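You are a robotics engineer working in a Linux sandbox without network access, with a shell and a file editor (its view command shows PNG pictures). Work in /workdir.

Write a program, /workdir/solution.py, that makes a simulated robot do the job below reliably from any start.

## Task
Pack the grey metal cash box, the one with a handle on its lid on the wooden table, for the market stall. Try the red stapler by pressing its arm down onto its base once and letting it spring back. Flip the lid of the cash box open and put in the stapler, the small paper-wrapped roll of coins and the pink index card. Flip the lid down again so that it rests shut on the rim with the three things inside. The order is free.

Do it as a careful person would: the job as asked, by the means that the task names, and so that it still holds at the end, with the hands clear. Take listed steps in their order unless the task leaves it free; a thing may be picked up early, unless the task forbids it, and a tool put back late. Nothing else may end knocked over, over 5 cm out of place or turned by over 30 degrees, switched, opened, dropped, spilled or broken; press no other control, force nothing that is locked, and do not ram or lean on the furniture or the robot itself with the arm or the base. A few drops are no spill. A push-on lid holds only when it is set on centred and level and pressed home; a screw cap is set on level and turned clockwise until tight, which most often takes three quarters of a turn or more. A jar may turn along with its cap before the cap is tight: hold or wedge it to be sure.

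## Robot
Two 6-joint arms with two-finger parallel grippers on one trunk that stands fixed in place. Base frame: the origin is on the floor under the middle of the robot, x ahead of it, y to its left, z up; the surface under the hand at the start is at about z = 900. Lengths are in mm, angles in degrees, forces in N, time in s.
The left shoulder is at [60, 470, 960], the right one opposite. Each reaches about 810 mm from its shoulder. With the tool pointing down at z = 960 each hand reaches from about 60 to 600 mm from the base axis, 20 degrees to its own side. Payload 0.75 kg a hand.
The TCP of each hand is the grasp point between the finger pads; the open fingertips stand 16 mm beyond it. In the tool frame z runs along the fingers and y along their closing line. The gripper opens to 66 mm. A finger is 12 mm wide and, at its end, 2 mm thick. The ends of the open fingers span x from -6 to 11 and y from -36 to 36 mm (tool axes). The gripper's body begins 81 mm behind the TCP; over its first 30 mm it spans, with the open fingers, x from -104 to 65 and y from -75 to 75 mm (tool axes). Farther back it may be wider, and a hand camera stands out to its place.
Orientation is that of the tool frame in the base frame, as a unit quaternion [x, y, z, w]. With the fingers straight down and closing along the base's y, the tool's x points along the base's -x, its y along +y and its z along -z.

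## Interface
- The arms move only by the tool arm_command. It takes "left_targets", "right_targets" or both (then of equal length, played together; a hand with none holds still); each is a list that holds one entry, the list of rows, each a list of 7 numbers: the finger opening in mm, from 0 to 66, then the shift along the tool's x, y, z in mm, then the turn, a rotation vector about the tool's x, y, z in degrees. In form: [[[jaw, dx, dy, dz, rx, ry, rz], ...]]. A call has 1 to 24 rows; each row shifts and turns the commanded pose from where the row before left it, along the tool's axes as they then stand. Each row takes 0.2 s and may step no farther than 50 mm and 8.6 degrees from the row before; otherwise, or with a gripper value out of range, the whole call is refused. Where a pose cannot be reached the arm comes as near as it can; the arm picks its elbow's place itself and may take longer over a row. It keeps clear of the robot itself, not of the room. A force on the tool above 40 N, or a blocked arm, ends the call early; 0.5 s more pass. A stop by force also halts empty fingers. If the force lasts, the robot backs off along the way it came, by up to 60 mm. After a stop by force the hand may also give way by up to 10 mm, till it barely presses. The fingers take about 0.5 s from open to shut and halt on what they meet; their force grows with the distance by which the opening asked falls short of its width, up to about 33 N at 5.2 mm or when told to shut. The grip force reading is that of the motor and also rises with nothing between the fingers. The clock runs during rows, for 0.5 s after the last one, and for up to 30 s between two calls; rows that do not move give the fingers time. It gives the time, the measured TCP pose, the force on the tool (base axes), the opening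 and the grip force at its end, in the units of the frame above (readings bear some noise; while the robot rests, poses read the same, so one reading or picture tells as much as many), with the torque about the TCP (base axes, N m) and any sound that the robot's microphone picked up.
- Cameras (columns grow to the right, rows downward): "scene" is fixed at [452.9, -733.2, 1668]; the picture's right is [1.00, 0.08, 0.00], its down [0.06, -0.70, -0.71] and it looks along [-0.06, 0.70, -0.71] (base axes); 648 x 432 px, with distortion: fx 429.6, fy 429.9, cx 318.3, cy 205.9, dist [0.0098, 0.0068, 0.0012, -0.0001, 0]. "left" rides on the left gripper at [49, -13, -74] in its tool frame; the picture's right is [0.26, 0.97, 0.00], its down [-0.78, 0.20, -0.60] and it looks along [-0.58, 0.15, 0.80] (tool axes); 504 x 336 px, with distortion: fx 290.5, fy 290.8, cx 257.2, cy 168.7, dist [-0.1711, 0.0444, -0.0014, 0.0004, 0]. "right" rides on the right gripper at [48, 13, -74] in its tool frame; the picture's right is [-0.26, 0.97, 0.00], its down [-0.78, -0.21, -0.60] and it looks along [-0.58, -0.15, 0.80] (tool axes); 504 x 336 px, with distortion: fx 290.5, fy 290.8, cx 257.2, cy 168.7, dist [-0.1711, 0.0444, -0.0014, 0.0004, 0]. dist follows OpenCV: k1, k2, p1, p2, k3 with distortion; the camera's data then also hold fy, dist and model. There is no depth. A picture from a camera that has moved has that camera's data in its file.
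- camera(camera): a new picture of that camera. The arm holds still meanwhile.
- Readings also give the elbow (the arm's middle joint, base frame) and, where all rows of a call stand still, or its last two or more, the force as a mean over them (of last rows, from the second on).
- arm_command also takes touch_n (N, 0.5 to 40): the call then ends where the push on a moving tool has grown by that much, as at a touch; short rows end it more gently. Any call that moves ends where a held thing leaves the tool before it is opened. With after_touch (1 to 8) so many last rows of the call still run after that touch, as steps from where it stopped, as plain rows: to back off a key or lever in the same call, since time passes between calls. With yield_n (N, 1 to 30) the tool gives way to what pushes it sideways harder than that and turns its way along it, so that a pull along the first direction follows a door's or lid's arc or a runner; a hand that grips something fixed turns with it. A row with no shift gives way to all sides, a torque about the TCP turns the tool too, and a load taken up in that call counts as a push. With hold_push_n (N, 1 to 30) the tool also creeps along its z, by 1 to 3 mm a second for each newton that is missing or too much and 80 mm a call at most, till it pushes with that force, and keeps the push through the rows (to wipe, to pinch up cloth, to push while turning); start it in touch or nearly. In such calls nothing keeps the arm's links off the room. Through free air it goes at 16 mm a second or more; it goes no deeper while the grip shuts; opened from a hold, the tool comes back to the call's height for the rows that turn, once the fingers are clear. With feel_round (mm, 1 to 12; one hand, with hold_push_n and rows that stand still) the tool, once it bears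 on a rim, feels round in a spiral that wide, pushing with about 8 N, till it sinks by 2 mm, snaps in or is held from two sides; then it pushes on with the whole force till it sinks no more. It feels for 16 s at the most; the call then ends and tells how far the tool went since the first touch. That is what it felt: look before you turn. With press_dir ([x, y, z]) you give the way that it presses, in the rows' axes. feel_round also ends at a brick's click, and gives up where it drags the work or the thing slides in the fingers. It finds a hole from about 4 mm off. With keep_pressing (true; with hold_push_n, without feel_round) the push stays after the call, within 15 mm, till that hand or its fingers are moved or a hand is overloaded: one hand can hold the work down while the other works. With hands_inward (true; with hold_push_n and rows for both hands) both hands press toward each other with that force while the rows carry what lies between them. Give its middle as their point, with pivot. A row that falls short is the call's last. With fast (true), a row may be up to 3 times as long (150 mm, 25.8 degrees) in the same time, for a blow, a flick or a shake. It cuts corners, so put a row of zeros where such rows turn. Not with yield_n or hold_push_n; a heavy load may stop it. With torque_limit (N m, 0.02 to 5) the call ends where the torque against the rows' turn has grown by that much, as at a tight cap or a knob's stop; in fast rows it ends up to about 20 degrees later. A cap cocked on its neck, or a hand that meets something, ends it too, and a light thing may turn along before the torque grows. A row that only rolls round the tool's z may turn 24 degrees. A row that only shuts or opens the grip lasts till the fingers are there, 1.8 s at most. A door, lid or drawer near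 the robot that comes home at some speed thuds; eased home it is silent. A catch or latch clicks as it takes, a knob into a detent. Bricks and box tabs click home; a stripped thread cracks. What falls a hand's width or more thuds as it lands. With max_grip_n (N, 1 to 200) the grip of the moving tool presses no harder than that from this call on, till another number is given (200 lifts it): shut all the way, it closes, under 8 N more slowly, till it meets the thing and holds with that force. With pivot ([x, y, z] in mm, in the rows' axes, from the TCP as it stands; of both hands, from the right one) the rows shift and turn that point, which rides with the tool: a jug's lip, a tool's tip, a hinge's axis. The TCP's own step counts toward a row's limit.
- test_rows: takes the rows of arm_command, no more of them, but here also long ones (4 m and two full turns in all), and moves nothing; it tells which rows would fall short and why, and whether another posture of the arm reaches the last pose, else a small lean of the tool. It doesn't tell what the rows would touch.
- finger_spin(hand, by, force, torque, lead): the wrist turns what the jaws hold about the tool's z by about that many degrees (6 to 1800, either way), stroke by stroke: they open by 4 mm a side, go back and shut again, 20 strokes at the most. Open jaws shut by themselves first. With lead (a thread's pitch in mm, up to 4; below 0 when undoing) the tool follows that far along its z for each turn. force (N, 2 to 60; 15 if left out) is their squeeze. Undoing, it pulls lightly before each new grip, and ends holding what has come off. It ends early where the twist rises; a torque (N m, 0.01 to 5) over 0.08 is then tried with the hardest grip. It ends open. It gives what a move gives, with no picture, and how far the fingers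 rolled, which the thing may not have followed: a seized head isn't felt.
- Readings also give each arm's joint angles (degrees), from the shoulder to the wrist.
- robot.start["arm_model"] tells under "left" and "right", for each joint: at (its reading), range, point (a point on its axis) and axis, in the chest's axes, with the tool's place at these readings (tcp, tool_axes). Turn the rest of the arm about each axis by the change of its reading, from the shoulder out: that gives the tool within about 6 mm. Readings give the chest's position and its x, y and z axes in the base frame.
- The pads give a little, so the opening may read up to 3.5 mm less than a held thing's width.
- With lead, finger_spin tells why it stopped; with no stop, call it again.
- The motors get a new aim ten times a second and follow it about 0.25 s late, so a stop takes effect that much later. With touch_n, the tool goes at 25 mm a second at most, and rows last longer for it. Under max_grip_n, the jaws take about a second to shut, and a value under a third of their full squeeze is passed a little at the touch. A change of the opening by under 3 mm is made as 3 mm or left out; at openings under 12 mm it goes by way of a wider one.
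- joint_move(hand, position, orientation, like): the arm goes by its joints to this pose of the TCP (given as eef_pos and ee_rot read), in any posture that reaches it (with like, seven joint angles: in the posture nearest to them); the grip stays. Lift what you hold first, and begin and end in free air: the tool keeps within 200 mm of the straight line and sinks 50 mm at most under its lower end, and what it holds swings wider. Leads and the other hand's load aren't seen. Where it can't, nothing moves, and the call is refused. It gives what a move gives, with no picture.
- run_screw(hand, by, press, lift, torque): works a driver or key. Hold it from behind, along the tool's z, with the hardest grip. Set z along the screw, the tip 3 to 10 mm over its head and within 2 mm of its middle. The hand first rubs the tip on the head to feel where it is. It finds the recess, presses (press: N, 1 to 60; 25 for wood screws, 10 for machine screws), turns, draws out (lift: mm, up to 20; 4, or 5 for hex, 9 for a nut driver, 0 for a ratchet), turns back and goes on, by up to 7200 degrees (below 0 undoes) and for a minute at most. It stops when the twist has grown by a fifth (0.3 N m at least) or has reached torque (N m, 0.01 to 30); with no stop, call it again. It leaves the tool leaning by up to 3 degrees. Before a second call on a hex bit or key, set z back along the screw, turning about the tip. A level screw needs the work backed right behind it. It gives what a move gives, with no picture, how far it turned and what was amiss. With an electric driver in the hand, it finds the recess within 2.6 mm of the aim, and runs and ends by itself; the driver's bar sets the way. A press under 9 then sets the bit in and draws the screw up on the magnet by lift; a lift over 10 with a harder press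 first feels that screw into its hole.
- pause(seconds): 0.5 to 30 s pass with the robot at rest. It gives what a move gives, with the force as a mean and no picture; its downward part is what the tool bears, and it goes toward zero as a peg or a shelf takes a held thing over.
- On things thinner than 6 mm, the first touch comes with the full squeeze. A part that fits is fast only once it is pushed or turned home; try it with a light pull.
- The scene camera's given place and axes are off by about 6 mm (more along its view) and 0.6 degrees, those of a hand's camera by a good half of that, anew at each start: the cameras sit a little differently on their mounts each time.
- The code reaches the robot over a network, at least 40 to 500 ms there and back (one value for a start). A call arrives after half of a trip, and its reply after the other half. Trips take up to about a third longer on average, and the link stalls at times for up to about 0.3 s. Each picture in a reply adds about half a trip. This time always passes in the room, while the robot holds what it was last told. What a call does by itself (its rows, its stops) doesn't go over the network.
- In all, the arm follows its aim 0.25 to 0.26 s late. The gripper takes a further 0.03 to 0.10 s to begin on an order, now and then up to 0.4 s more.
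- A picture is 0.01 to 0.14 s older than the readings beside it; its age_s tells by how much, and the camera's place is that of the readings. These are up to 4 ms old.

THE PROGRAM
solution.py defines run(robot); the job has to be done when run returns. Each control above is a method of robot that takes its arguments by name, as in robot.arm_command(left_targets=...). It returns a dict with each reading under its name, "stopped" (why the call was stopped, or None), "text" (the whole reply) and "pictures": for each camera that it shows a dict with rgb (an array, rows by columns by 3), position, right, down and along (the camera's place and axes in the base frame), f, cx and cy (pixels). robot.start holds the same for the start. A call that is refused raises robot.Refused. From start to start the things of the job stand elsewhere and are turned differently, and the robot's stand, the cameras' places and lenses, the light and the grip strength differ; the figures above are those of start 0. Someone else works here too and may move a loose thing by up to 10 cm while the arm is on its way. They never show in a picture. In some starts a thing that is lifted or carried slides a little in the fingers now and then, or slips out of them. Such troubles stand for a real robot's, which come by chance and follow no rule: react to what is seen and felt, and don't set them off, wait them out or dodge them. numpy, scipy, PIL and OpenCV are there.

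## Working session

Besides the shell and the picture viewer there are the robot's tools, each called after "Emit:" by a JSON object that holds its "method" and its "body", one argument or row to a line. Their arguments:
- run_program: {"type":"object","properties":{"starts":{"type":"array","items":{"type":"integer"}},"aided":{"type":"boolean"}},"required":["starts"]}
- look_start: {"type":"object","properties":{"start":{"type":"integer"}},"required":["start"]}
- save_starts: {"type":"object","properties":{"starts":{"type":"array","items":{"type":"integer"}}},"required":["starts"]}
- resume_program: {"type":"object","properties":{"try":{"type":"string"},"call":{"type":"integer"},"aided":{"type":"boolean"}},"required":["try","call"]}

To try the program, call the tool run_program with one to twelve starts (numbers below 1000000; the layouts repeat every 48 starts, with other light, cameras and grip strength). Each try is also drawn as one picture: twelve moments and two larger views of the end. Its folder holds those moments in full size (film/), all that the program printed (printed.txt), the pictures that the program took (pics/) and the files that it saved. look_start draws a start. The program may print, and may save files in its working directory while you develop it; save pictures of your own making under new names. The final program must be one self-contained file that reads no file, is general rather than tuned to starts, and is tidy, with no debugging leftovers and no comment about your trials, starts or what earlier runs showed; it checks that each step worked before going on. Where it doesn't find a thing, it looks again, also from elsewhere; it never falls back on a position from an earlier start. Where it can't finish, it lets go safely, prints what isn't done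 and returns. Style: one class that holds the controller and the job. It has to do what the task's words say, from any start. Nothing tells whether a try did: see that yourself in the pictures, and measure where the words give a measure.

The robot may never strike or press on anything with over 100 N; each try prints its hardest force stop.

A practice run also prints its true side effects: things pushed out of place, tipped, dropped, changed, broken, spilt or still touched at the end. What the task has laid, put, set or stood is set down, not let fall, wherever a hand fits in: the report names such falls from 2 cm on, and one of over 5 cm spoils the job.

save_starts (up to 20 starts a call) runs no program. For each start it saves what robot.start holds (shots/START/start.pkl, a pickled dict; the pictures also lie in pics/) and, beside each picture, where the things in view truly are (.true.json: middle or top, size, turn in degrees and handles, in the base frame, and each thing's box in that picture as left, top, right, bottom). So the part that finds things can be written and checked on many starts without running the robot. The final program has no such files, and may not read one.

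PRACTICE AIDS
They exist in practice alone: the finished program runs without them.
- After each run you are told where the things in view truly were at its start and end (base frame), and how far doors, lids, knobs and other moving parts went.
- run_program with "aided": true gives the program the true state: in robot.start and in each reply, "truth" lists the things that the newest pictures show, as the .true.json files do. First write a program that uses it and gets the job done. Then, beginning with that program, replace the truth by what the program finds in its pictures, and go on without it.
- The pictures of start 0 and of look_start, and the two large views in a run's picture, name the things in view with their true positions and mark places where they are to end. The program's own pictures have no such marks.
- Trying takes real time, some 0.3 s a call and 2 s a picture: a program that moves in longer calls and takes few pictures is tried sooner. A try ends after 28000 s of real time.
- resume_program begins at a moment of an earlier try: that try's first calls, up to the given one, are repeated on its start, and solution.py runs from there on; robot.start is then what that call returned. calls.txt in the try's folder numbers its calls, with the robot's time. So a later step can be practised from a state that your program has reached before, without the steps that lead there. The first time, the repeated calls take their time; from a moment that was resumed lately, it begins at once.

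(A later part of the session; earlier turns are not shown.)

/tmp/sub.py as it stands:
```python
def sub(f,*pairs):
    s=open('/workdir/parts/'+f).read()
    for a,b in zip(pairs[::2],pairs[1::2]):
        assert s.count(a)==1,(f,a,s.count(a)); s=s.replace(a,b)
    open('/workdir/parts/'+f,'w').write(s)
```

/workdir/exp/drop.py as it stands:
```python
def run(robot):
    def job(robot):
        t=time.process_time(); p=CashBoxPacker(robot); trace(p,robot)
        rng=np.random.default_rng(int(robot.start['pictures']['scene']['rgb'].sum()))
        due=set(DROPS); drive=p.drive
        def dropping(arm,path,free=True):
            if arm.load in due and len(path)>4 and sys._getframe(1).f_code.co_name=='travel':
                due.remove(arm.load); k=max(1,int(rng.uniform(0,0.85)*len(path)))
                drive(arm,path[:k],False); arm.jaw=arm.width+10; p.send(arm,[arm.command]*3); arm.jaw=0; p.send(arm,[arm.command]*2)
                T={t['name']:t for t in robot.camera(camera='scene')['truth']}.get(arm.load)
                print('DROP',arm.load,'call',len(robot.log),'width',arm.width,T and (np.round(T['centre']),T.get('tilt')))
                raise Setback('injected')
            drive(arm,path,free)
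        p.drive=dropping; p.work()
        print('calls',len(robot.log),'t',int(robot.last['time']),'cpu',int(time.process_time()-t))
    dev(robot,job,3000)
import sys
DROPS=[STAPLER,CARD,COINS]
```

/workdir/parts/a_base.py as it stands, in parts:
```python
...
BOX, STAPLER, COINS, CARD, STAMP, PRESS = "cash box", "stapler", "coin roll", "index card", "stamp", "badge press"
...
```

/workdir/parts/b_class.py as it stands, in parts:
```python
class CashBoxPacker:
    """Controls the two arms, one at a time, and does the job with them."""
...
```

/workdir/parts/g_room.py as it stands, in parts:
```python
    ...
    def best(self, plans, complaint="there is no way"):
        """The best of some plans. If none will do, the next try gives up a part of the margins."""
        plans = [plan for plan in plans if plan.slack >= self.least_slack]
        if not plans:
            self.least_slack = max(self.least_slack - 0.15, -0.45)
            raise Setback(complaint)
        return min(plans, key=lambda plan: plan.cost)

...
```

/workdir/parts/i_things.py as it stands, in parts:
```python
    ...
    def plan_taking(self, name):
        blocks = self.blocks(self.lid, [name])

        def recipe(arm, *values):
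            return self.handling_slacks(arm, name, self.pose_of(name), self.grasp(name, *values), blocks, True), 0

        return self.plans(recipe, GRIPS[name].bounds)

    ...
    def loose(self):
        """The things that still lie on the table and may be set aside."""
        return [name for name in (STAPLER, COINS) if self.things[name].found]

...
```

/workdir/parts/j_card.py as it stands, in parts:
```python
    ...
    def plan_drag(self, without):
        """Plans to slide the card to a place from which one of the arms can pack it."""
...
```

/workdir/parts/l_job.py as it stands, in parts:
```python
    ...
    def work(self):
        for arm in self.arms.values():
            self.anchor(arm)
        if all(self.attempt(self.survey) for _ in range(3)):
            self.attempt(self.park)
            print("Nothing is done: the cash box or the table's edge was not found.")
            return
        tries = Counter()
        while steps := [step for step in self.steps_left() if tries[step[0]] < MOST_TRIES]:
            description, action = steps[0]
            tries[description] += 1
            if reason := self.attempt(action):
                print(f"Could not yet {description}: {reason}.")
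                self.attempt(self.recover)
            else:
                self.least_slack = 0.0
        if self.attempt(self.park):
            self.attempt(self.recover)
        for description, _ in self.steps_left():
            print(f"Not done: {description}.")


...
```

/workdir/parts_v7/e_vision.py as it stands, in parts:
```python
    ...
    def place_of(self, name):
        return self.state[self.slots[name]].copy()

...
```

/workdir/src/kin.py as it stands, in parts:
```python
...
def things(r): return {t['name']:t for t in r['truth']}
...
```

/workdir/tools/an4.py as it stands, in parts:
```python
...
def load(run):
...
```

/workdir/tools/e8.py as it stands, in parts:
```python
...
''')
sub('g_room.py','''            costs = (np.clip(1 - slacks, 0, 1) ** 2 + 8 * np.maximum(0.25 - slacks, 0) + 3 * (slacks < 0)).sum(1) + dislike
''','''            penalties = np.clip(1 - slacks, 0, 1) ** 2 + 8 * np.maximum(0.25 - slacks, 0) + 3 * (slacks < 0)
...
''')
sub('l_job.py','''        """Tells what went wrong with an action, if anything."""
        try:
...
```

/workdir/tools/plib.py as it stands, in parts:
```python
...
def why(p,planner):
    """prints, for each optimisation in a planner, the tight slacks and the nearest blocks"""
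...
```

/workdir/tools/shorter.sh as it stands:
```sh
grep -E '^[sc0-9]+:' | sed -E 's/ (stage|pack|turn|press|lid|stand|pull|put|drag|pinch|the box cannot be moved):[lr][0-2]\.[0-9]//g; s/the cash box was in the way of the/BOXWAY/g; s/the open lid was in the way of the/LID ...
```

```bash
cd /workdir/tools; while [ ! -f /tmp/bash_jobs.1000/348dc2d3bbc7/rc ]; do sleep 5; done; grep -c Traceback /tmp/m2.txt; sh shorter.sh 200 < /tmp/m2.txt
```

```text
0
s:0 1 44s A(stap) MOVE(0,-30,0) [make_room>set_aside>set_aside>give_room] <<BOXWAY s>> A(stap) MOVE(-54,51,1) pack:r3.7 MOVE(36,-3,-4)
s:1 1 45s A(stap) MOVE(30,0,0) [make_room>set_aside>set_aside>give_room] <<BOXWAY s>> A(stap) MOVE(-70,31,4) pack:r8.1 MOVE(44,-17,4)
s:3 5 42s turn:r3.0 A(stap) <<NOPLACE s>> turn:r3.0 A(stap) stage:l7.0 MOVE(-72,15,-16) turn:r3.0 MOVE(52,-1,14) turn:r3.0
s:4 5 68s turn:r3.0 A(stap) <<NOPLACE s>> turn:r3.0 A(stap) <<NOPLACE s>> turn:r3.0 A(stap) <<NOPLACE s>> turn:r3.0 A(stap) stage:l10.7 MOVE(-51,8,-26) turn:r3.0 MOVE(35,5,23) turn:r3.0
s:2 5 117s turn:r3.0 A(stap) <<NOPLACE s>> turn:r3.0 A(stap) <<NOPLACE s>> turn:r3.0 A(stap) <<NOPLACE s>> turn:r3.0 A(stap) <<NOPLACE s>> turn:r3.0 A(stap) <<NOPLACE s>> turn:r3.0 A(stap) <<NOPLACE s
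s:6 7 21s stand:r4.6 pack:r4.6
s:5 7 36s A(stap) MOVE(30,0,0) [make_room>set_aside>set_aside>give_room] <<BOXWAY s>> A(stap) MOVE(-66,-29,1) MOVE(41,13,0)
s:7 9 37s A(stap) MOVE(30,0,0) [make_room>set_aside>set_aside>give_room] <<BOXWAY s>> A(stap) MOVE(-55,-23,70) MOVE(18,34,-63)
s:8 11 35s A(stap) MOVE(30,0,0) [make_room>set_aside>set_aside>give_room] <<BOXWAY s>> A(stap) A(coin) MOVE(-60,-3,1)
s:9 14 27s A(coin) MOVE(-26,-40,45) MOVE(17,51,-49)
s:10 17 40s A(stap) MOVE(-15,-25,0) [make_room>set_aside>set_aside>give_room] <<BOXWAY s>> A(stap) stand:l3.7 pack:r4.1 A(stap) stage:l4.3 pack:l6.5
s:11 18 60s A(stap) MOVE(-25,-15,0) [make_room>set_aside>set_aside>give_room] <<BOXWAY s>> A(stap) A(coin) stage:l4.7 MOVE(25,7,80) A(stap) A(coin) MOVE(2,9,-80)
s:12 25 49s A(stap) <<NOPLACE s>> A(stap) stage:l6.9 A(coin) MOVE(-56,-4,-72) MOVE(42,-15,73)
s:13 25 48s A(stap) <<NOPLACE s>> A(stap) stage:l7.8 A(coin) MOVE(-49,-5,-73) MOVE(53,-7,74)
s:14 26 61s A(stap) <<NOPLACE s>> A(stap) <<NOPLACE s>> A(stap) stage:l10.8 A(coin) MOVE(-63,-5,-17) MOVE(48,0,16)
s:16 27 85s A(stap) <<NOPLACE s>> A(stap) <<NOPLACE s>> A(stap) <<NOPLACE s>> A(stap) MOVE(15,25,0) stand:r11.4 [make_room>set_aside>set_aside>give_room] <<BOXWAY s>> turn:l10.7 A(stap) A(coin) MOVE(-
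s:15 27 131s A(stap) <<NOPLACE s>> A(stap) <<NOPLACE s>> A(stap) <<NOPLACE s>> A(stap) <<NOPLACE s>> A(stap) <<NOPLACE s>> A(stap) <<NOPLACE s>> A(stap) <<NOPLACE s>> A(stap) <<NOPLACE s>> A(stap) <<N
s:17 30 38s A(stap) MOVE(-25,-15,0) [make_room>set_aside>set_aside>give_room] <<BOXWAY s>> A(stap) A(coin) MOVE(30,-23,65) MOVE(-10,36,-67)
s:19 34 27s A(stap) MOVE(30,0,0) [make_room>set_aside>set_aside>give_room] <<BOXWAY s>> MOVE(-35,-5,1)
s:18 30 58s A(stap) <<NOPLACE s>> A(stap) <<NOPLACE s>> A(stap) stage:l8.2 A(coin) MOVE(21,-40,50) MOVE(-30,38,-53)
s:20 34 32s A(stap) MOVE(0,-30,0) [make_room>set_aside>set_aside>give_room] <<BOXWAY s>> A(stap)
s:21 34 26s A(stap) MOVE(30,0,0) stand:r3.1 [make_room>set_aside>set_aside>give_room] <<BOXWAY s>> MOVE(-35,-5,1)
s:22 34 26s A(stap) MOVE(30,0,0) [make_room>set_aside>set_aside>give_room] <<BOXWAY s>> MOVE(-35,-5,1)
s:23 36 34s A(stap) MOVE(-30,0,0) [make_room>set_aside>set_aside>give_room] <<BOXWAY s>> A(stap)
s:24 36 35s A(stap) MOVE(-30,0,0) [make_room>set_aside>set_aside>give_room] <<BOXWAY s>> A(stap) MOVE(40,-11,-1)
s:25 36 33s A(stap) MOVE(-30,0,0) [make_room>set_aside>set_aside>give_room] <<BOXWAY s>> A(stap)
s:26 36 38s A(stap) MOVE(-15,-25,0) [make_room>set_aside>set_aside>give_room] <<BOXWAY s>> A(stap) MOVE(30,2,-54) MOVE(-30,8,53)
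s:27 39 39s A(stap) MOVE(-15,-25,0) [make_room>set_aside>set_aside>give_room] <<BOXWAY s>> A(stap) stage:l3.9 A(coin) A(stap) pack:r4.5 MOVE(24,39,1)
s:28 39 41s A(stap) MOVE(-25,-15,0) [make_room>set_aside>set_aside>give_room] <<BOXWAY s>> A(stap) stage:l4.6 A(coin) A(stap) pack:r5.0 MOVE(27,22,5)
s:29 39 40s A(stap) MOVE(-15,-25,0) [make_room>set_aside>set_aside>give_room] <<BOXWAY s>> A(stap) stage:l4.0 A(coin) stage:r3.3 A(stap) MOVE(15,35,-5)
s:30 39 43s A(stap) MOVE(-25,-15,0) [make_room>set_aside>set_aside>give_room] <<BOXWAY s>> A(stap) stage:l5.2 A(coin) A(stap) pack:r4.6 MOVE(35,36,-1)
s:31 39 42s A(stap) MOVE(-15,-25,0) [make_room>set_aside>set_aside>give_room] <<BOXWAY s>> A(stap) stage:l3.9 A(coin) A(stap) pack:r3.9 MOVE(6,51,5)
s:32 39 46s A(stap) MOVE(-27,-47,0) [make_room>set_aside>set_aside>give_room] <<BOXWAY s>> A(stap) stage:l3.7 A(coin) A(stap) pull:l4.3 MOVE(32,74,-3)
s:33 39 41s A(stap) MOVE(-15,-25,0) [make_room>set_aside>set_aside>give_room] <<BOXWAY s>> A(stap) stage:l3.8 A(coin) stage:r3.3 A(stap) MOVE(15,35,-5)
s:34 39 44s A(stap) MOVE(-25,-15,0) [make_room>set_aside>set_aside>give_room] <<BOXWAY s>> A(stap) stage:l6.5 A(coin) A(stap) pack:r4.6 MOVE(35,36,-1)
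s:35 39 45s A(stap) MOVE(-25,-15,0) [make_room>set_aside>set_aside>give_room] <<BOXWAY s>> A(stap) stage:l5.3 A(coin) A(stap) pack:r3.7 MOVE(30,28,-3)
s:36 39 46s A(stap) MOVE(-27,-47,0) [make_room>set_aside>set_aside>give_room] <<BOXWAY s>> A(stap) stage:l3.8 A(coin) A(stap) MOVE(28,82,0)
s:37 42 48s A(stap) MOVE(-15,-25,0) [make_room>set_aside>set_aside>give_room] <<BOXWAY s>> A(stap) A(coin) A(stap) pack:r4.2 MOVE(19,42,3)
s:38 42 41s A(stap) MOVE(-25,-15,0) [make_room>set_aside>set_aside>give_room] <<BOXWAY s>> A(stap) A(coin) pack:r3.1 MOVE(32,19,-5)
s:39 42 42s A(stap) MOVE(30,0,0) [make_room>set_aside>set_aside>give_room] <<BOXWAY s>> A(stap) A(coin) MOVE(-42,28,4) pack:r5.2
s:40 46 51s A(stap) MOVE(-15,-25,0) [make_room>set_aside>set_aside>give_room] <<BOXWAY s>> A(stap) stage:l4.3 A(coin) MOVE(-34,-34,46) A(stap) MOVE(41,59,-44)
s:41 46 53s A(stap) MOVE(-15,-25,0) [make_room>set_aside>set_aside>give_room] <<BOXWAY s>> A(stap) stage:l5.1 A(coin) MOVE(-40,-34,46) A(stap) MOVE(30,46,-42)
c:0 2 43s A(stap) <<NOPLACE s>> A(coin) stage:r7.8 MOVE(-49,-37,-76) MOVE(37,32,81)
c:2 24 30s A(stap) <<NOPLACE s>> stand:l3.4 pack:l3.0
c:3 25 44s A(stap) A(coin) MOVE(0,-55,0) [make_room>set_aside>set_aside>give_room] <<BOXWAY c>> A(coin) MOVE(-51,8,-69) MOVE(56,7,73)
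c:1 14 109s A(coin) <<NOPLACE c>> A(coin) <<NOPLACE c>> MOVE(-28,-40,44) A(coin) [pack_thing>set_aside>set_aside>give_room] <<LIDWAY c>> A(coin) <<NOPLACE c>> A(coin) <<NOPLACE c>> A(coin) [pack_thing
c:4 30 42s A(coin) MOVE(-25,15,0) [make_room>set_aside>set_aside>give_room] <<BOXWAY c>> A(stap) stage:r5.6 A(coin) stage:r4.3 MOVE(30,-53,65) MOVE(-13,32,-69)
c:5 47 118s A(coin) <<NOPLACE c>> A(coin) <<NOPLACE c>> MOVE(-45,-28,49) A(coin) [pack_thing>set_aside>set_aside>give_room] <<LIDWAY c>> A(coin) <<NOPLACE c>> A(coin) <<NOPLACE c>> A(coin) [pack_thing
```

```bash
cd /workdir/tools; python3 - <<'E'
from sub import sub
sub('l_job.py','''            else:
                self.least_slack = 0.0
''','')
sub('g_room.py','If none will do, the next try gives up a part of the margins.','If none will do, later ones may give up a part of the margins.')
E
cd ..; python3 tools/build.py exp/drop.py
```

```text
2140 lines
```

Emit:
{"method": "run_program", "body": {
  "starts": [7,10,11,15,33,34,43,22],
  "aided": true
}}

```text
start 7: the program ran to its end; ended at 507 s after 281 calls; force stops 0; side effects: coin roll was dropped, not set down; record card was dropped, not set down; coin roll was let fall 8 cm into its place; index card was let fall 28 cm into its place; picture: runs/046_start7/film.png
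truly, at the start (base frame, mm): stapler arm middle [422.0, -53.0, 941.0], turned to -0.0 degrees (shut 0.0, open 9.0); cash box lid middle [620.0, -121.0, 976.0], turned to -0.0 degrees (shut 0.0, open 105.0); stapler middle [422.0, -54.0, 916.0], turned 89.0 degrees; cash box middle [620.0, -119.0, 926.0], turned -3.0 degrees; coin roll middle [384.0, -240.0, 912.0], turned 168.0 degrees; index card middle [395.0, 235.0, 901.0], turned -39.0 degrees; rubber stamp middle [400.0, -430.0, 939.0], turned 90.0 degrees; postal scale tare button middle [384.0, -715.0, 919.0], slid to -0.0 (shut 0.0, open 2.0); postal scale middle [470.0, -660.0, 909.0], turned -90.0 degrees; microwave door middle [56.0, -758.0, 1001.0], turned to 0.0 degrees (shut 0.0, open 100.0)
truly, at the end (base frame, mm): cash box lid middle [624.0, -108.0, 976.0], turned to -0.0 degrees (shut 0.0, open 105.0); cash box middle [624.0, -106.0, 926.0], turned -4.0 degrees; index card middle [651.0, -110.0, 907.0], turned 138.0 degrees; rubber stamp middle [400.0, -430.0, 939.0], turned 90.0 degrees; postal scale tare button middle [384.0, -715.0, 919.0], slid to -0.0 (shut 0.0, open 2.0); postal scale middle [470.0, -660.0, 909.0], turned -90.0 degrees; microwave door middle [56.0, -758.0, 1001.0], turned to 0.0 degrees (shut 0.0, open 100.0)
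truly, parts that move: stapler arm turns from 0 (shut) to 9 (open) degrees: -0 at the start, -0 to 9 on the way, -0 at the end; cash box lid turns from 0 (shut) to 105 (open) degrees: -0 at the start, -0 to 105 on the way, -0 at the end; postal scale tare button slides from 0 (shut) to 2 (open) mm: -0 at the start, -0 to -0 on the way, -0 at the end; microwave door turns from 0 (shut) to 100 (open) degrees: 0 at the start, 0 to 0 on the way, 0 at the end; badge press ram slides from 0 (shut) to 75 (open) mm: -0 at the start, -0 to -0 on the way, -0 at the end; binding punch punch lever turns from 0 (shut) to 70 (open) degrees: -0 at the start, -0 to -0 on the way, -0 at the end; safe one key slides from 0 (shut) to 2 (open) mm: -0 at the start, -0 to -0 on the way, -0 at the end
Could not yet try the stapler: the stapler has been moved.
DROP index card call 122 width 0.0 (array([ 648., -113.,  905.]), 0)
Could not yet put the index card in: injected.
DROP coin roll call 150 width 0.0 (array([ 555., -141.,  916.]), 118)
Could not yet put the coin roll in: injected.
DROP stapler call 181 width 0.0 (array([ 445., -129.,  916.]), 0)
Could not yet put the stapler in: injected.
calls 282 t 506 cpu 48

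start 10: the program ran to its end; ended at 582 s after 345 calls; force stops 0; side effects: none; picture: runs/046_start10/film.png
truly, at the start (base frame, mm): stapler arm middle [341.0, -30.0, 941.0], turned to -0.0 degrees (shut 0.0, open 9.0); cash box lid middle [569.0, -140.0, 976.0], turned to -0.0 degrees (shut 0.0, open 105.0); stapler middle [340.0, -29.0, 916.0], turned -45.0 degrees; cash box middle [569.0, -138.0, 926.0], turned 5.0 degrees; coin roll middle [399.0, -308.0, 912.0], turned 81.0 degrees; index card middle [375.0, 219.0, 901.0], turned 46.0 degrees; rubber stamp middle [350.0, -380.0, 939.0], turned 90.0 degrees; postal scale middle [420.0, -610.0, 909.0], turned -90.0 degrees; postal scale tare button middle [334.0, -665.0, 919.0], slid to -0.0 (shut 0.0, open 2.0); microwave door middle [6.0, -708.0, 1001.0], turned to 0.0 degrees (shut 0.0, open 100.0); badge press ram middle [705.0, -310.0, 1046.0], slid to -0.0 (shut 0.0, open 75.0)
truly, at the end (base frame, mm): stapler arm middle [579.0, -109.0, 947.0], turned to -0.0 degrees (shut 0.0, open 9.0); cash box lid middle [567.0, -110.0, 976.0], turned to -0.0 degrees (shut 0.0, open 105.0); stapler middle [580.0, -109.0, 922.0], turned -158.0 degrees; cash box middle [566.0, -108.0, 926.0], turned 2.0 degrees; coin roll middle [499.0, -82.0, 918.0], turned 13.0 degrees; rubber stamp middle [350.0, -380.0, 939.0], turned 90.0 degrees; postal scale middle [420.0, -610.0, 909.0], turned -90.0 degrees; postal scale tare button middle [334.0, -665.0, 919.0], slid to -0.0 (shut 0.0, open 2.0)
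truly, parts that move: stapler arm turns from 0 (shut) to 9 (open) degrees: -0 at the start, -0 to 9 on the way, -0 at the end; cash box lid turns from 0 (shut) to 105 (open) degrees: -0 at the start, -0 to 105 on the way, -0 at the end; postal scale tare button slides from 0 (shut) to 2 (open) mm: -0 at the start, -0 to -0 on the way, -0 at the end; microwave door turns from 0 (shut) to 100 (open) degrees: 0 at the start, 0 to 0 on the way, 0 at the end; badge press ram slides from 0 (shut) to 75 (open) mm: -0 at the start, -0 to -0 on the way, -0 at the end; binding punch punch lever turns from 0 (shut) to 70 (open) degrees: -0 at the start, -0 to -0 on the way, -0 at the end; badge press hand lever turns from 0 (shut) to 85 (open) degrees: -0 at the start, -0 to -0 on the way, -0 at the end; safe two key slides from 0 (shut) to 2 (open) mm: -0 at the start, -0 to -0 on the way, -0 at the end
DROP stapler call 55 width 0.0 (array([336., -15., 916.]), 0)
Could not yet open the lid: injected.
Could not yet open the lid: the lid did not come up.
DROP index card call 161 width 0.0 (array([303., 188., 901.]), 0)
Could not yet put the index card in: injected.
Could not yet put the index card in: the index card has been moved.
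Could not yet put the coin roll in: the coin roll does not show where it was.
Could not yet put the coin roll in: the coin roll has been moved.
DROP coin roll call 250 width 0.0 (array([ 473., -311.,  912.]), 0)
Could not yet put the coin roll in: injected.
calls 346 t 582 cpu 76

start 11: the program ran to its end; ended at 320 s after 175 calls; force stops 0; side effects: coin roll was dropped, not set down; record card was dropped, not set down; coin roll was let fall 8 cm into its place; index card was let fall 6 cm into its place; picture: runs/046_start11/film.png
truly, at the start (base frame, mm): stapler arm middle [395.0, -25.0, 941.0], turned to -0.0 degrees (shut 0.0, open 9.0); cash box lid middle [545.0, -167.0, 976.0], turned to -0.0 degrees (shut 0.0, open 105.0); stapler middle [395.0, -26.0, 916.0], turned 96.0 degrees; cash box middle [547.0, -167.0, 926.0], turned -86.0 degrees; coin roll middle [354.0, -207.0, 912.0], turned -99.0 degrees; index card middle [409.0, 217.0, 901.0], turned 117.0 degrees; rubber stamp middle [400.0, -430.0, 939.0], turned 90.0 degrees; postal scale tare button middle [384.0, -715.0, 919.0], slid to -0.0 (shut 0.0, open 2.0); postal scale middle [470.0, -660.0, 909.0], turned -90.0 degrees; microwave door middle [56.0, -758.0, 1001.0], turned to 0.0 degrees (shut 0.0, open 100.0)
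truly, at the end (base frame, mm): stapler arm middle [395.0, -24.0, 941.0], turned to -0.0 degrees (shut 0.0, open 9.0); cash box lid middle [690.0, -161.0, 1034.0], turned to 105.0 degrees (shut 0.0, open 105.0); stapler middle [395.0, -25.0, 916.0], turned 96.0 degrees; cash box middle [560.0, -163.0, 926.0], turned -89.0 degrees; coin roll middle [459.0, -202.0, 912.0], turned -99.0 degrees; index card middle [525.0, -42.0, 954.0], turned 92.0 degrees; rubber stamp middle [400.0, -430.0, 939.0], turned 90.0 degrees; badge press ram middle [755.0, -360.0, 1046.0], slid to -0.0 (shut 0.0, open 75.0); badge press middle [800.0, -360.0, 995.0], turned -90.0 degrees
truly, parts that move: stapler arm turns from 0 (shut) to 9 (open) degrees: -0 at the start, -0 to 9 on the way, -0 at the end; cash box lid turns from 0 (shut) to 105 (open) degrees: -0 at the start, -0 to 105 on the way, 105 at the end; postal scale tare button slides from 0 (shut) to 2 (open) mm: -0 at the start, -0 to -0 on the way, -0 at the end; microwave door turns from 0 (shut) to 100 (open) degrees: 0 at the start, 0 to 0 on the way, 0 at the end; badge press ram slides from 0 (shut) to 75 (open) mm: -0 at the start, -0 to -0 on the way, -0 at the end; badge press hand lever turns from 0 (shut) to 85 (open) degrees: -0 at the start, -0 to -0 on the way, -0 at the end; binding punch punch lever turns from 0 (shut) to 70 (open) degrees: -0 at the start, -0 to -0 on the way, -0 at the end; safe one key slides from 0 (shut) to 2 (open) mm: -0 at the start, -0 to -0 on the way, -0 at the end
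DROP index card call 103 width 0.0 (array([525., -42., 954.]), 1)
Could not yet put the index card in: injected.
Could not yet put the index card in: the card cannot be slid to a good place.
Could not yet put the index card in: the card cannot be slid to a good place.
Could not yet put the index card in: the card cannot be slid to a good place.
Could not yet put the index card in: the card cannot be slid to a good place.
Could not yet put the index card in: the card cannot be slid to a good place.
Could not yet put the index card in: the card cannot be slid to a good place.
Could not yet put the index card in: the card cannot be slid to a good place.
Could not yet put the index card in: the card cannot be slid to a good place.
Could not yet put the index card in: the card cannot be slid to a good place.
Could not yet put the index card in: the card cannot be slid to a good place.
Could not yet put the index card in: the card cannot be slid to a good place.
DROP coin roll call 176 width 0.0 (array([ 459., -202.,  912.]), 118)
Could not yet put the coin roll in: injected.
enough setbacks

start 15: the program ran to its end; ended at 504 s after 282 calls; force stops 0; side effects: stapler was dropped, not set down; coin roll was dropped, not set down; stapler was let fall 8 cm into its place; coin roll was let fall 8 cm into its place; picture: runs/046_start15/film.png
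truly, at the start (base frame, mm): stapler arm middle [408.0, 57.0, 941.0], turned to -0.0 degrees (shut 0.0, open 9.0); cash box lid middle [497.0, -247.0, 976.0], turned to -0.0 degrees (shut 0.0, open 105.0); stapler middle [409.0, 58.0, 916.0], turned -154.0 degrees; cash box middle [499.0, -247.0, 926.0], turned -88.0 degrees; coin roll middle [357.0, -110.0, 912.0], turned -44.0 degrees; index card middle [353.0, 213.0, 901.0], turned 164.0 degrees; rubber stamp middle [350.0, -384.0, 939.0], turned 90.0 degrees; postal scale middle [420.0, -710.0, 909.0], turned -90.0 degrees; postal scale tare button middle [334.0, -765.0, 919.0], slid to -0.0 (shut 0.0, open 2.0); badge press ram middle [705.0, -314.0, 1046.0], slid to -0.0 (shut 0.0, open 75.0)
truly, at the end (base frame, mm): stapler arm middle [579.0, -229.0, 924.0], turned to -0.0 degrees (shut 0.0, open 9.0); cash box lid middle [514.0, -244.0, 976.0], turned to -0.0 degrees (shut 0.0, open 105.0); stapler middle [554.0, -231.0, 925.0], turned -82.0 degrees; cash box middle [516.0, -244.0, 926.0], turned -91.0 degrees; index card middle [546.0, -269.0, 905.0], turned 93.0 degrees; rubber stamp middle [350.0, -384.0, 939.0], turned 90.0 degrees; postal scale middle [420.0, -710.0, 909.0], turned -90.0 degrees; postal scale tare button middle [334.0, -765.0, 919.0], slid to -0.0 (shut 0.0, open 2.0)
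truly, parts that move: stapler arm turns from 0 (shut) to 9 (open) degrees: -0 at the start, -0 to 9 on the way, -0 at the end; cash box lid turns from 0 (shut) to 105 (open) degrees: -0 at the start, -0 to 105 on the way, -0 at the end; postal scale tare button slides from 0 (shut) to 2 (open) mm: -0 at the start, -0 to -0 on the way, -0 at the end; badge press ram slides from 0 (shut) to 75 (open) mm: -0 at the start, -0 to -0 on the way, -0 at the end; badge press hand lever turns from 0 (shut) to 85 (open) degrees: -0 at the start, -0 to -0 on the way, -0 at the end; binding punch punch lever turns from 0 (shut) to 70 (open) degrees: -0 at the start, -0 to -0 on the way, -0 at the end
DROP index card call 110 width 0.0 (array([364., 171., 901.]), 0)
Could not yet put the index card in: injected.
Could not yet put the index card in: the index card has been moved.
DROP coin roll call 219 width 0.0 (array([ 472., -171.,  916.]), 62)
Could not yet put the coin roll in: injected.
DROP stapler call 247 width 0.0 (array([ 555., -231.,  925.]), 92)
Could not yet put the stapler in: injected.
calls 283 t 504 cpu 49

start 33: the program ran to its end; ended at 499 s after 259 calls; force stops 0; side effects: coin roll was dropped, not set down; coin roll was let fall 8 cm into its place; picture: runs/046_start33/film.png
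truly, at the start (base frame, mm): stapler arm middle [359.0, 7.0, 941.0], turned to -0.0 degrees (shut 0.0, open 9.0); cash box lid middle [593.0, -92.0, 976.0], turned to -0.0 degrees (shut 0.0, open 105.0); stapler middle [359.0, 6.0, 916.0], turned 83.0 degrees; cash box middle [593.0, -90.0, 926.0], turned 12.0 degrees; coin roll middle [377.0, -124.0, 912.0], turned 76.0 degrees; index card middle [369.0, 224.0, 901.0], turned -117.0 degrees; rubber stamp middle [350.0, -364.0, 939.0], turned 90.0 degrees; postal scale middle [420.0, -710.0, 909.0], turned -90.0 degrees; postal scale tare button middle [334.0, -765.0, 919.0], slid to -0.0 (shut 0.0, open 2.0)
truly, at the end (base frame, mm): stapler arm middle [360.0, 10.0, 941.0], turned to -0.0 degrees (shut 0.0, open 9.0); cash box lid middle [586.0, -66.0, 976.0], turned to -0.0 degrees (shut 0.0, open 105.0); stapler middle [360.0, 8.0, 916.0], turned 83.0 degrees; cash box middle [586.0, -64.0, 926.0], turned 10.0 degrees; coin roll middle [399.0, -57.0, 912.0], turned -71.0 degrees; index card middle [593.0, -63.0, 905.0], turned -157.0 degrees; badge press ram middle [705.0, -294.0, 1046.0], slid to -0.0 (shut 0.0, open 75.0); badge press hand lever middle [791.0, -324.0, 1213.0], turned to -0.0 degrees (shut 0.0, open 85.0); rubber stamp middle [350.0, -364.0, 939.0], turned 90.0 degrees; badge press middle [750.0, -294.0, 995.0], turned -90.0 degrees
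truly, parts that move: stapler arm turns from 0 (shut) to 9 (open) degrees: -0 at the start, -0 to 9 on the way, -0 at the end; cash box lid turns from 0 (shut) to 105 (open) degrees: -0 at the start, -0 to 105 on the way, -0 at the end; postal scale tare button slides from 0 (shut) to 2 (open) mm: -0 at the start, -0 to -0 on the way, -0 at the end; badge press ram slides from 0 (shut) to 75 (open) mm: -0 at the start, -0 to -0 on the way, -0 at the end; badge press hand lever turns from 0 (shut) to 85 (open) degrees: -0 at the start, -0 to -0 on the way, -0 at the end; safe three key slides from 0 (shut) to 2 (open) mm: -0 at the start, -0 to -0 on the way, -0 at the end; binding punch punch lever turns from 0 (shut) to 70 (open) degrees: -0 at the start, -0 to -0 on the way, -0 at the end; safe one key slides from 0 (shut) to 2 (open) mm: -0 at the start, -0 to -0 on the way, -0 at the end
Could not yet open the lid: the lid did not come up.
DROP index card call 124 width 0.0 (array([312., 191., 901.]), 0)
Could not yet put the index card in: injected.
Could not yet put the index card in: the index card has been moved.
DROP coin roll call 197 width 0.0 (array([399., -57., 912.]), 62)
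Could not yet put the coin roll in: injected.
Could not yet put the coin roll in: the open lid was in the way of the coin roll.
Could not yet open the lid: there is no other place for the coin roll.
Could not yet open the lid: there is no other place for the coin roll.
Could not yet open the lid: there is no other place for the coin roll.
Could not yet open the lid: there is no other place for the coin roll.
Could not yet open the lid: there is no other place for the coin roll.
Could not yet open the lid: there is no other place for the coin roll.
Could not yet open the lid: there is no other place for the coin roll.
Could not yet open the lid: there is no other place for the coin roll.
enough setbacks

start 34: the program ran to its end; ended at 473 s after 297 calls; force stops 0; side effects: stapler was dropped, not set down; stapler was let fall 6 cm into its place; picture: runs/046_start34/film.png
truly, at the start (base frame, mm): stapler arm middle [323.0, 40.0, 941.0], turned to -0.0 degrees (shut 0.0, open 9.0); cash box lid middle [523.0, -73.0, 976.0], turned to -0.0 degrees (shut 0.0, open 105.0); stapler middle [323.0, 39.0, 916.0], turned 70.0 degrees; cash box middle [523.0, -71.0, 926.0], turned -4.0 degrees; coin roll middle [321.0, -229.0, 912.0], turned -159.0 degrees; index card middle [385.0, 282.0, 901.0], turned 49.0 degrees; rubber stamp middle [350.0, -380.0, 939.0], turned 90.0 degrees; postal scale middle [420.0, -610.0, 909.0], turned -90.0 degrees; postal scale tare button middle [334.0, -665.0, 919.0], slid to -0.0 (shut 0.0, open 2.0); microwave door middle [6.0, -708.0, 1001.0], turned to 0.0 degrees (shut 0.0, open 100.0); badge press ram middle [705.0, -310.0, 1046.0], slid to -0.0 (shut 0.0, open 75.0)
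truly, at the end (base frame, mm): stapler arm middle [498.0, -89.0, 924.0], turned to -0.0 degrees (shut 0.0, open 9.0); cash box lid middle [523.0, -57.0, 976.0], turned to -0.0 degrees (shut 0.0, open 105.0); stapler middle [491.0, -65.0, 925.0], turned 14.0 degrees; cash box middle [524.0, -55.0, 926.0], turned -6.0 degrees; index card middle [523.0, -76.0, 905.0], turned 178.0 degrees; rubber stamp middle [350.0, -380.0, 939.0], turned 90.0 degrees; postal scale middle [420.0, -610.0, 909.0], turned -90.0 degrees; postal scale tare button middle [334.0, -665.0, 919.0], slid to -0.0 (shut 0.0, open 2.0); microwave door middle [6.0, -708.0, 1001.0], turned to 0.0 degrees (shut 0.0, open 100.0)
truly, parts that move: stapler arm turns from 0 (shut) to 9 (open) degrees: -0 at the start, -0 to 9 on the way, -0 at the end; cash box lid turns from 0 (shut) to 105 (open) degrees: -0 at the start, -0 to 105 on the way, -0 at the end; postal scale tare button slides from 0 (shut) to 2 (open) mm: -0 at the start, -0 to -0 on the way, -0 at the end; microwave door turns from 0 (shut) to 100 (open) degrees: 0 at the start, 0 to 0 on the way, 0 at the end; badge press ram slides from 0 (shut) to 75 (open) mm: -0 at the start, -0 to -0 on the way, -0 at the end; badge press hand lever turns from 0 (shut) to 85 (open) degrees: -0 at the start, -0 to -0 on the way, -0 at the end; binding punch punch lever turns from 0 (shut) to 70 (open) degrees: -0 at the start, -0 to -0 on the way, -0 at the end; safe three key slides from 0 (shut) to 2 (open) mm: -0 at the start, -0 to -0 on the way, -0 at the end
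DROP index card call 106 width 0.0 (array([386., 298., 901.]), 180)
Could not yet put the index card in: injected.
Could not yet put the index card in: the index card has been moved.
DROP coin roll call 207 width 0.0 (array([ 345., -170.,  912.]), 62)
Could not yet put the coin roll in: injected.
DROP stapler call 266 width 0.0 (array([491., -67., 925.]), 91)
Could not yet put the stapler in: injected.
calls 298 t 473 cpu 56

start 43: the program ran to its end; ended at 614 s after 324 calls; force stops 0; side effects: coin roll was dropped, not set down; coin roll was let fall 10 cm into its place; picture: runs/046_start43/film.png
truly, at the start (base frame, mm): stapler arm middle [358.0, 65.0, 941.0], turned to -0.0 degrees (shut 0.0, open 9.0); cash box lid middle [525.0, -130.0, 976.0], turned to -0.0 degrees (shut 0.0, open 105.0); stapler middle [358.0, 64.0, 916.0], turned 100.0 degrees; cash box middle [527.0, -130.0, 926.0], turned -94.0 degrees; coin roll middle [328.0, -144.0, 912.0], turned -51.0 degrees; index card middle [355.0, 237.0, 901.0], turned -39.0 degrees; rubber stamp middle [350.0, -377.0, 939.0], turned 90.0 degrees; postal scale middle [420.0, -710.0, 909.0], turned -90.0 degrees; postal scale tare button middle [334.0, -765.0, 919.0], slid to -0.0 (shut 0.0, open 2.0)
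truly, at the end (base frame, mm): stapler arm middle [554.0, -159.0, 947.0], turned to -0.0 degrees (shut 0.0, open 9.0); cash box lid middle [536.0, -130.0, 976.0], turned to -0.0 degrees (shut 0.0, open 105.0); stapler middle [553.0, -161.0, 922.0], turned 65.0 degrees; cash box middle [538.0, -130.0, 926.0], turned -95.0 degrees; index card middle [567.0, -137.0, 905.0], turned -94.0 degrees; rubber stamp middle [350.0, -377.0, 939.0], turned 90.0 degrees; postal scale middle [420.0, -710.0, 909.0], turned -90.0 degrees; postal scale tare button middle [334.0, -765.0, 919.0], slid to -0.0 (shut 0.0, open 2.0); badge press ram middle [705.0, -307.0, 1046.0], slid to -0.0 (shut 0.0, open 75.0)
truly, parts that move: stapler arm turns from 0 (shut) to 9 (open) degrees: -0 at the start, -0 to 9 on the way, -0 at the end; cash box lid turns from 0 (shut) to 105 (open) degrees: -0 at the start, -0 to 105 on the way, -0 at the end; postal scale tare button slides from 0 (shut) to 2 (open) mm: -0 at the start, -0 to -0 on the way, -0 at the end; badge press ram slides from 0 (shut) to 75 (open) mm: -0 at the start, -0 to -0 on the way, -0 at the end; badge press hand lever turns from 0 (shut) to 85 (open) degrees: -0 at the start, -0 to -0 on the way, -0 at the end; safe three key slides from 0 (shut) to 2 (open) mm: -0 at the start, -0 to -0 on the way, -0 at the end; safe two key slides from 0 (shut) to 2 (open) mm: -0 at the start, -0 to -0 on the way, -0 at the end; binding punch punch lever turns from 0 (shut) to 70 (open) degrees: -0 at the start, -0 to -0 on the way, -0 at the end
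DROP index card call 107 width 0.0 (array([408., 131., 904.]), 5)
Could not yet put the index card in: injected.
DROP stapler call 135 width 0.0 (array([351.,  32., 916.]), 0)
Could not yet put the index card in: injected.
DROP coin roll call 259 width 0.0 (array([ 498., -157.,  916.]), 180)
Could not yet put the coin roll in: injected.
calls 325 t 613 cpu 64

start 22: the program ran to its end; ended at 459 s after 254 calls; force stops 0; side effects: cash box was pushed out of place; record card was dropped, not set down; index card was let fall 10 cm into its place; picture: runs/046_start22/film.png
truly, at the start (base frame, mm): stapler arm middle [367.0, -149.0, 941.0], turned to -0.0 degrees (shut 0.0, open 9.0); cash box lid middle [607.0, -276.0, 976.0], turned to -0.0 degrees (shut 0.0, open 105.0); stapler middle [367.0, -148.0, 916.0], turned -70.0 degrees; cash box middle [607.0, -278.0, 926.0], turned 173.0 degrees; coin roll middle [358.0, -332.0, 912.0], turned -96.0 degrees; index card middle [349.0, 98.0, 901.0], turned 6.0 degrees; rubber stamp middle [350.0, -576.0, 939.0], turned 90.0 degrees; bulb box middle [624.0, 735.0, 1005.0], turned -92.0 degrees
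truly, at the end (base frame, mm): stapler arm middle [342.0, -108.0, 941.0], turned to -0.0 degrees (shut 0.0, open 9.0); cash box lid middle [654.0, -431.0, 1034.0], turned to 105.0 degrees (shut 0.0, open 105.0); stapler middle [342.0, -107.0, 916.0], turned -94.0 degrees; cash box middle [577.0, -326.0, 927.0], turned -144.0 degrees; coin roll middle [358.0, -332.0, 912.0], turned -96.0 degrees; index card middle [426.0, -16.0, 901.0], turned -25.0 degrees; badge press ram middle [705.0, -506.0, 1046.0], slid to -0.0 (shut 0.0, open 75.0); badge press hand lever middle [791.0, -536.0, 1213.0], turned to -0.0 degrees (shut 0.0, open 85.0); rubber stamp middle [350.0, -576.0, 939.0], turned 90.0 degrees; thread spool middle [750.0, -336.0, 1443.0], turned -88.0 degrees; thread spool middle [756.0, -296.0, 1443.0], turned -92.0 degrees; thread spool middle [755.0, -255.0, 1443.0], turned -93.0 degrees; thread spool middle [795.0, -336.0, 1443.0], turned -90.0 degrees; thread spool middle [797.0, -296.0, 1443.0], turned -93.0 degrees; badge press middle [750.0, -506.0, 995.0], turned -90.0 degrees; thread spool middle [797.0, -255.0, 1443.0], turned -93.0 degrees
truly, parts that move: stapler arm turns from 0 (shut) to 9 (open) degrees: -0 at the start, -0 to 9 on the way, -0 at the end; cash box lid turns from 0 (shut) to 105 (open) degrees: -0 at the start, -0 to 105 on the way, 105 at the end; binding punch punch lever turns from 0 (shut) to 70 (open) degrees: -0 at the start, -0 to -0 on the way, -0 at the end; badge press ram slides from 0 (shut) to 75 (open) mm: -0 at the start, -0 to -0 on the way, -0 at the end; badge press hand lever turns from 0 (shut) to 85 (open) degrees: -0 at the start, -0 to -0 on the way, -0 at the end
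Could not yet try the stapler: the stapler does not show where it was.
Could not yet try the stapler: the stapler has been moved.
DROP stapler call 83 width 0.0 (array([ 394., -253.,  916.]), 0)
Could not yet open the lid: injected.
DROP index card call 214 width 0.0 (array([426., -16., 901.]), 0)
Could not yet put the index card in: injected.
Could not yet put the index card in: the card cannot be slid to a good place.
Could not yet put the index card in: the card cannot be slid to a good place.
Could not yet put the index card in: the card cannot be slid to a good place.
Could not yet put the index card in: the card cannot be slid to a good place.
Could not yet put the index card in: the card cannot be slid to a good place.
Could not yet put the index card in: the card cannot be slid to a good place.
Could not yet put the index card in: the card cannot be slid to a good place.
Could not yet put the index card in: the card cannot be slid to a good place.
Could not yet put the index card in: the card cannot be slid to a good place.
enough setbacks
```

```bash
cd /workdir/tools; export OMP_NUM_THREADS=1; ls ../runs/046_start22/*.pkl ../runs/046_start33/*.pkl | xargs -n1 basename | tr '\n' ' '; cat >> plib.py <<'E'
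def saved(run,n=-1):
    f=sorted(glob.glob('/workdir/runs/%s/state_*.pkl'%run),key=lambda f:int(f.split('_')[-1][:-4]))[n] if n<0 else '/workdir/runs/%s/state_%d.pkl'%(run,n)
    p=CashBoxPacker.__new__(CashBoxPacker); keep,T=pickle.load(open(f,'rb')); vars(p).update(keep)
    print('edge %d left %d tray %d lid %d'%(p.edge,p.left_end,p.tray_side,p.lid),{k[:5]:p.place_of(k).round().tolist() for k in p.things if p.things[k].found}); return p
E
python3 - <<'E'
from plib import *
p=saved('046_start22'); why(p,lambda:p.plan_drag(p.loose()))
p=saved('046_start33'); why(p,lambda:p.plan_taking(COINS)); why(p,lambda:p.plan_taking(STAPLER))
E
```

```text
log.pkl state_116.pkl state_162.pkl state_17.pkl state_222.pkl state_226.pkl state_230.pkl state_234.pkl state_238.pkl state_242.pkl state_246.pkl state_250.pkl state_254.pkl state_34.pkl state_41.pkl state_59.pkl state_89.pkl log.pkl state_132.pkl state_14.pkl state_140.pkl state_175.pkl state_203.pkl state_231.pkl state_235.pkl state_239.pkl state_243.pkl state_247.pkl state_251.pkl state_255.pkl state_259.pkl state_34.pkl state_57.pkl state_72.pkl edge 283 left 167 tray -154 lid 105 {'index': [450.0, -13.0, -10.0], 'stapl': [335.0, -107.0, 87.0], 'cash ': [575.0, -326.0, 36.0], 'coin ': [354.0, -331.0, 83.0], 'stamp': [350.0, -561.0, 72.0], 'badge': [700.0, -506.0, -0.0]}
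cost 86.2 [-14.  40. -15.  -3.  19.   1.  44.  50.  32. -99.  26.] [ 0.8  1.   1.5  0.5  2.2 -3.9  1.  -2.   0.6  1.  -1.2] |
cost 16.0 [-13.  33.   8. -10.  24.   0.  45. -39. -29. -90.  31.] [ 1.   1.   1.5  1.   1.9  1.6  1.   0.9  0.8  0.8 -1.2] | |
edge 287 left 292 tray 55 lid 0 {'stapl': [357.0, 7.0, -97.0], 'cash ': [583.0, -64.0, -170.0], 'coin ': [467.0, -81.0, 175.0], 'stamp': [354.0, -368.0, -90.0], 'badge': [700.0, -296.0, -0.0]}
cost 17.8 [10. 38. 24.  0.] [ 0.1  1.  -1.2] l joint2 pose0 50 l stapler pose2 -12 l cash box pose2 2 l cash box pose1 -9 l lid pose0 -4 l lid pose1 -4 |
cost 11.8 [  8.  34. -23.   0.] [ 0.9  1.  -0.7] r stapler pose2 -7 r cash box pose2 -7 r lid pose0 -1 r lid pose1 -7 |
cost 0.0 [  2. -38.   0.   1.] [1.5 1.  1.5] |
cost 0.0 [10. 37.  0.  0.] [1.6 1.  1.5] |
```

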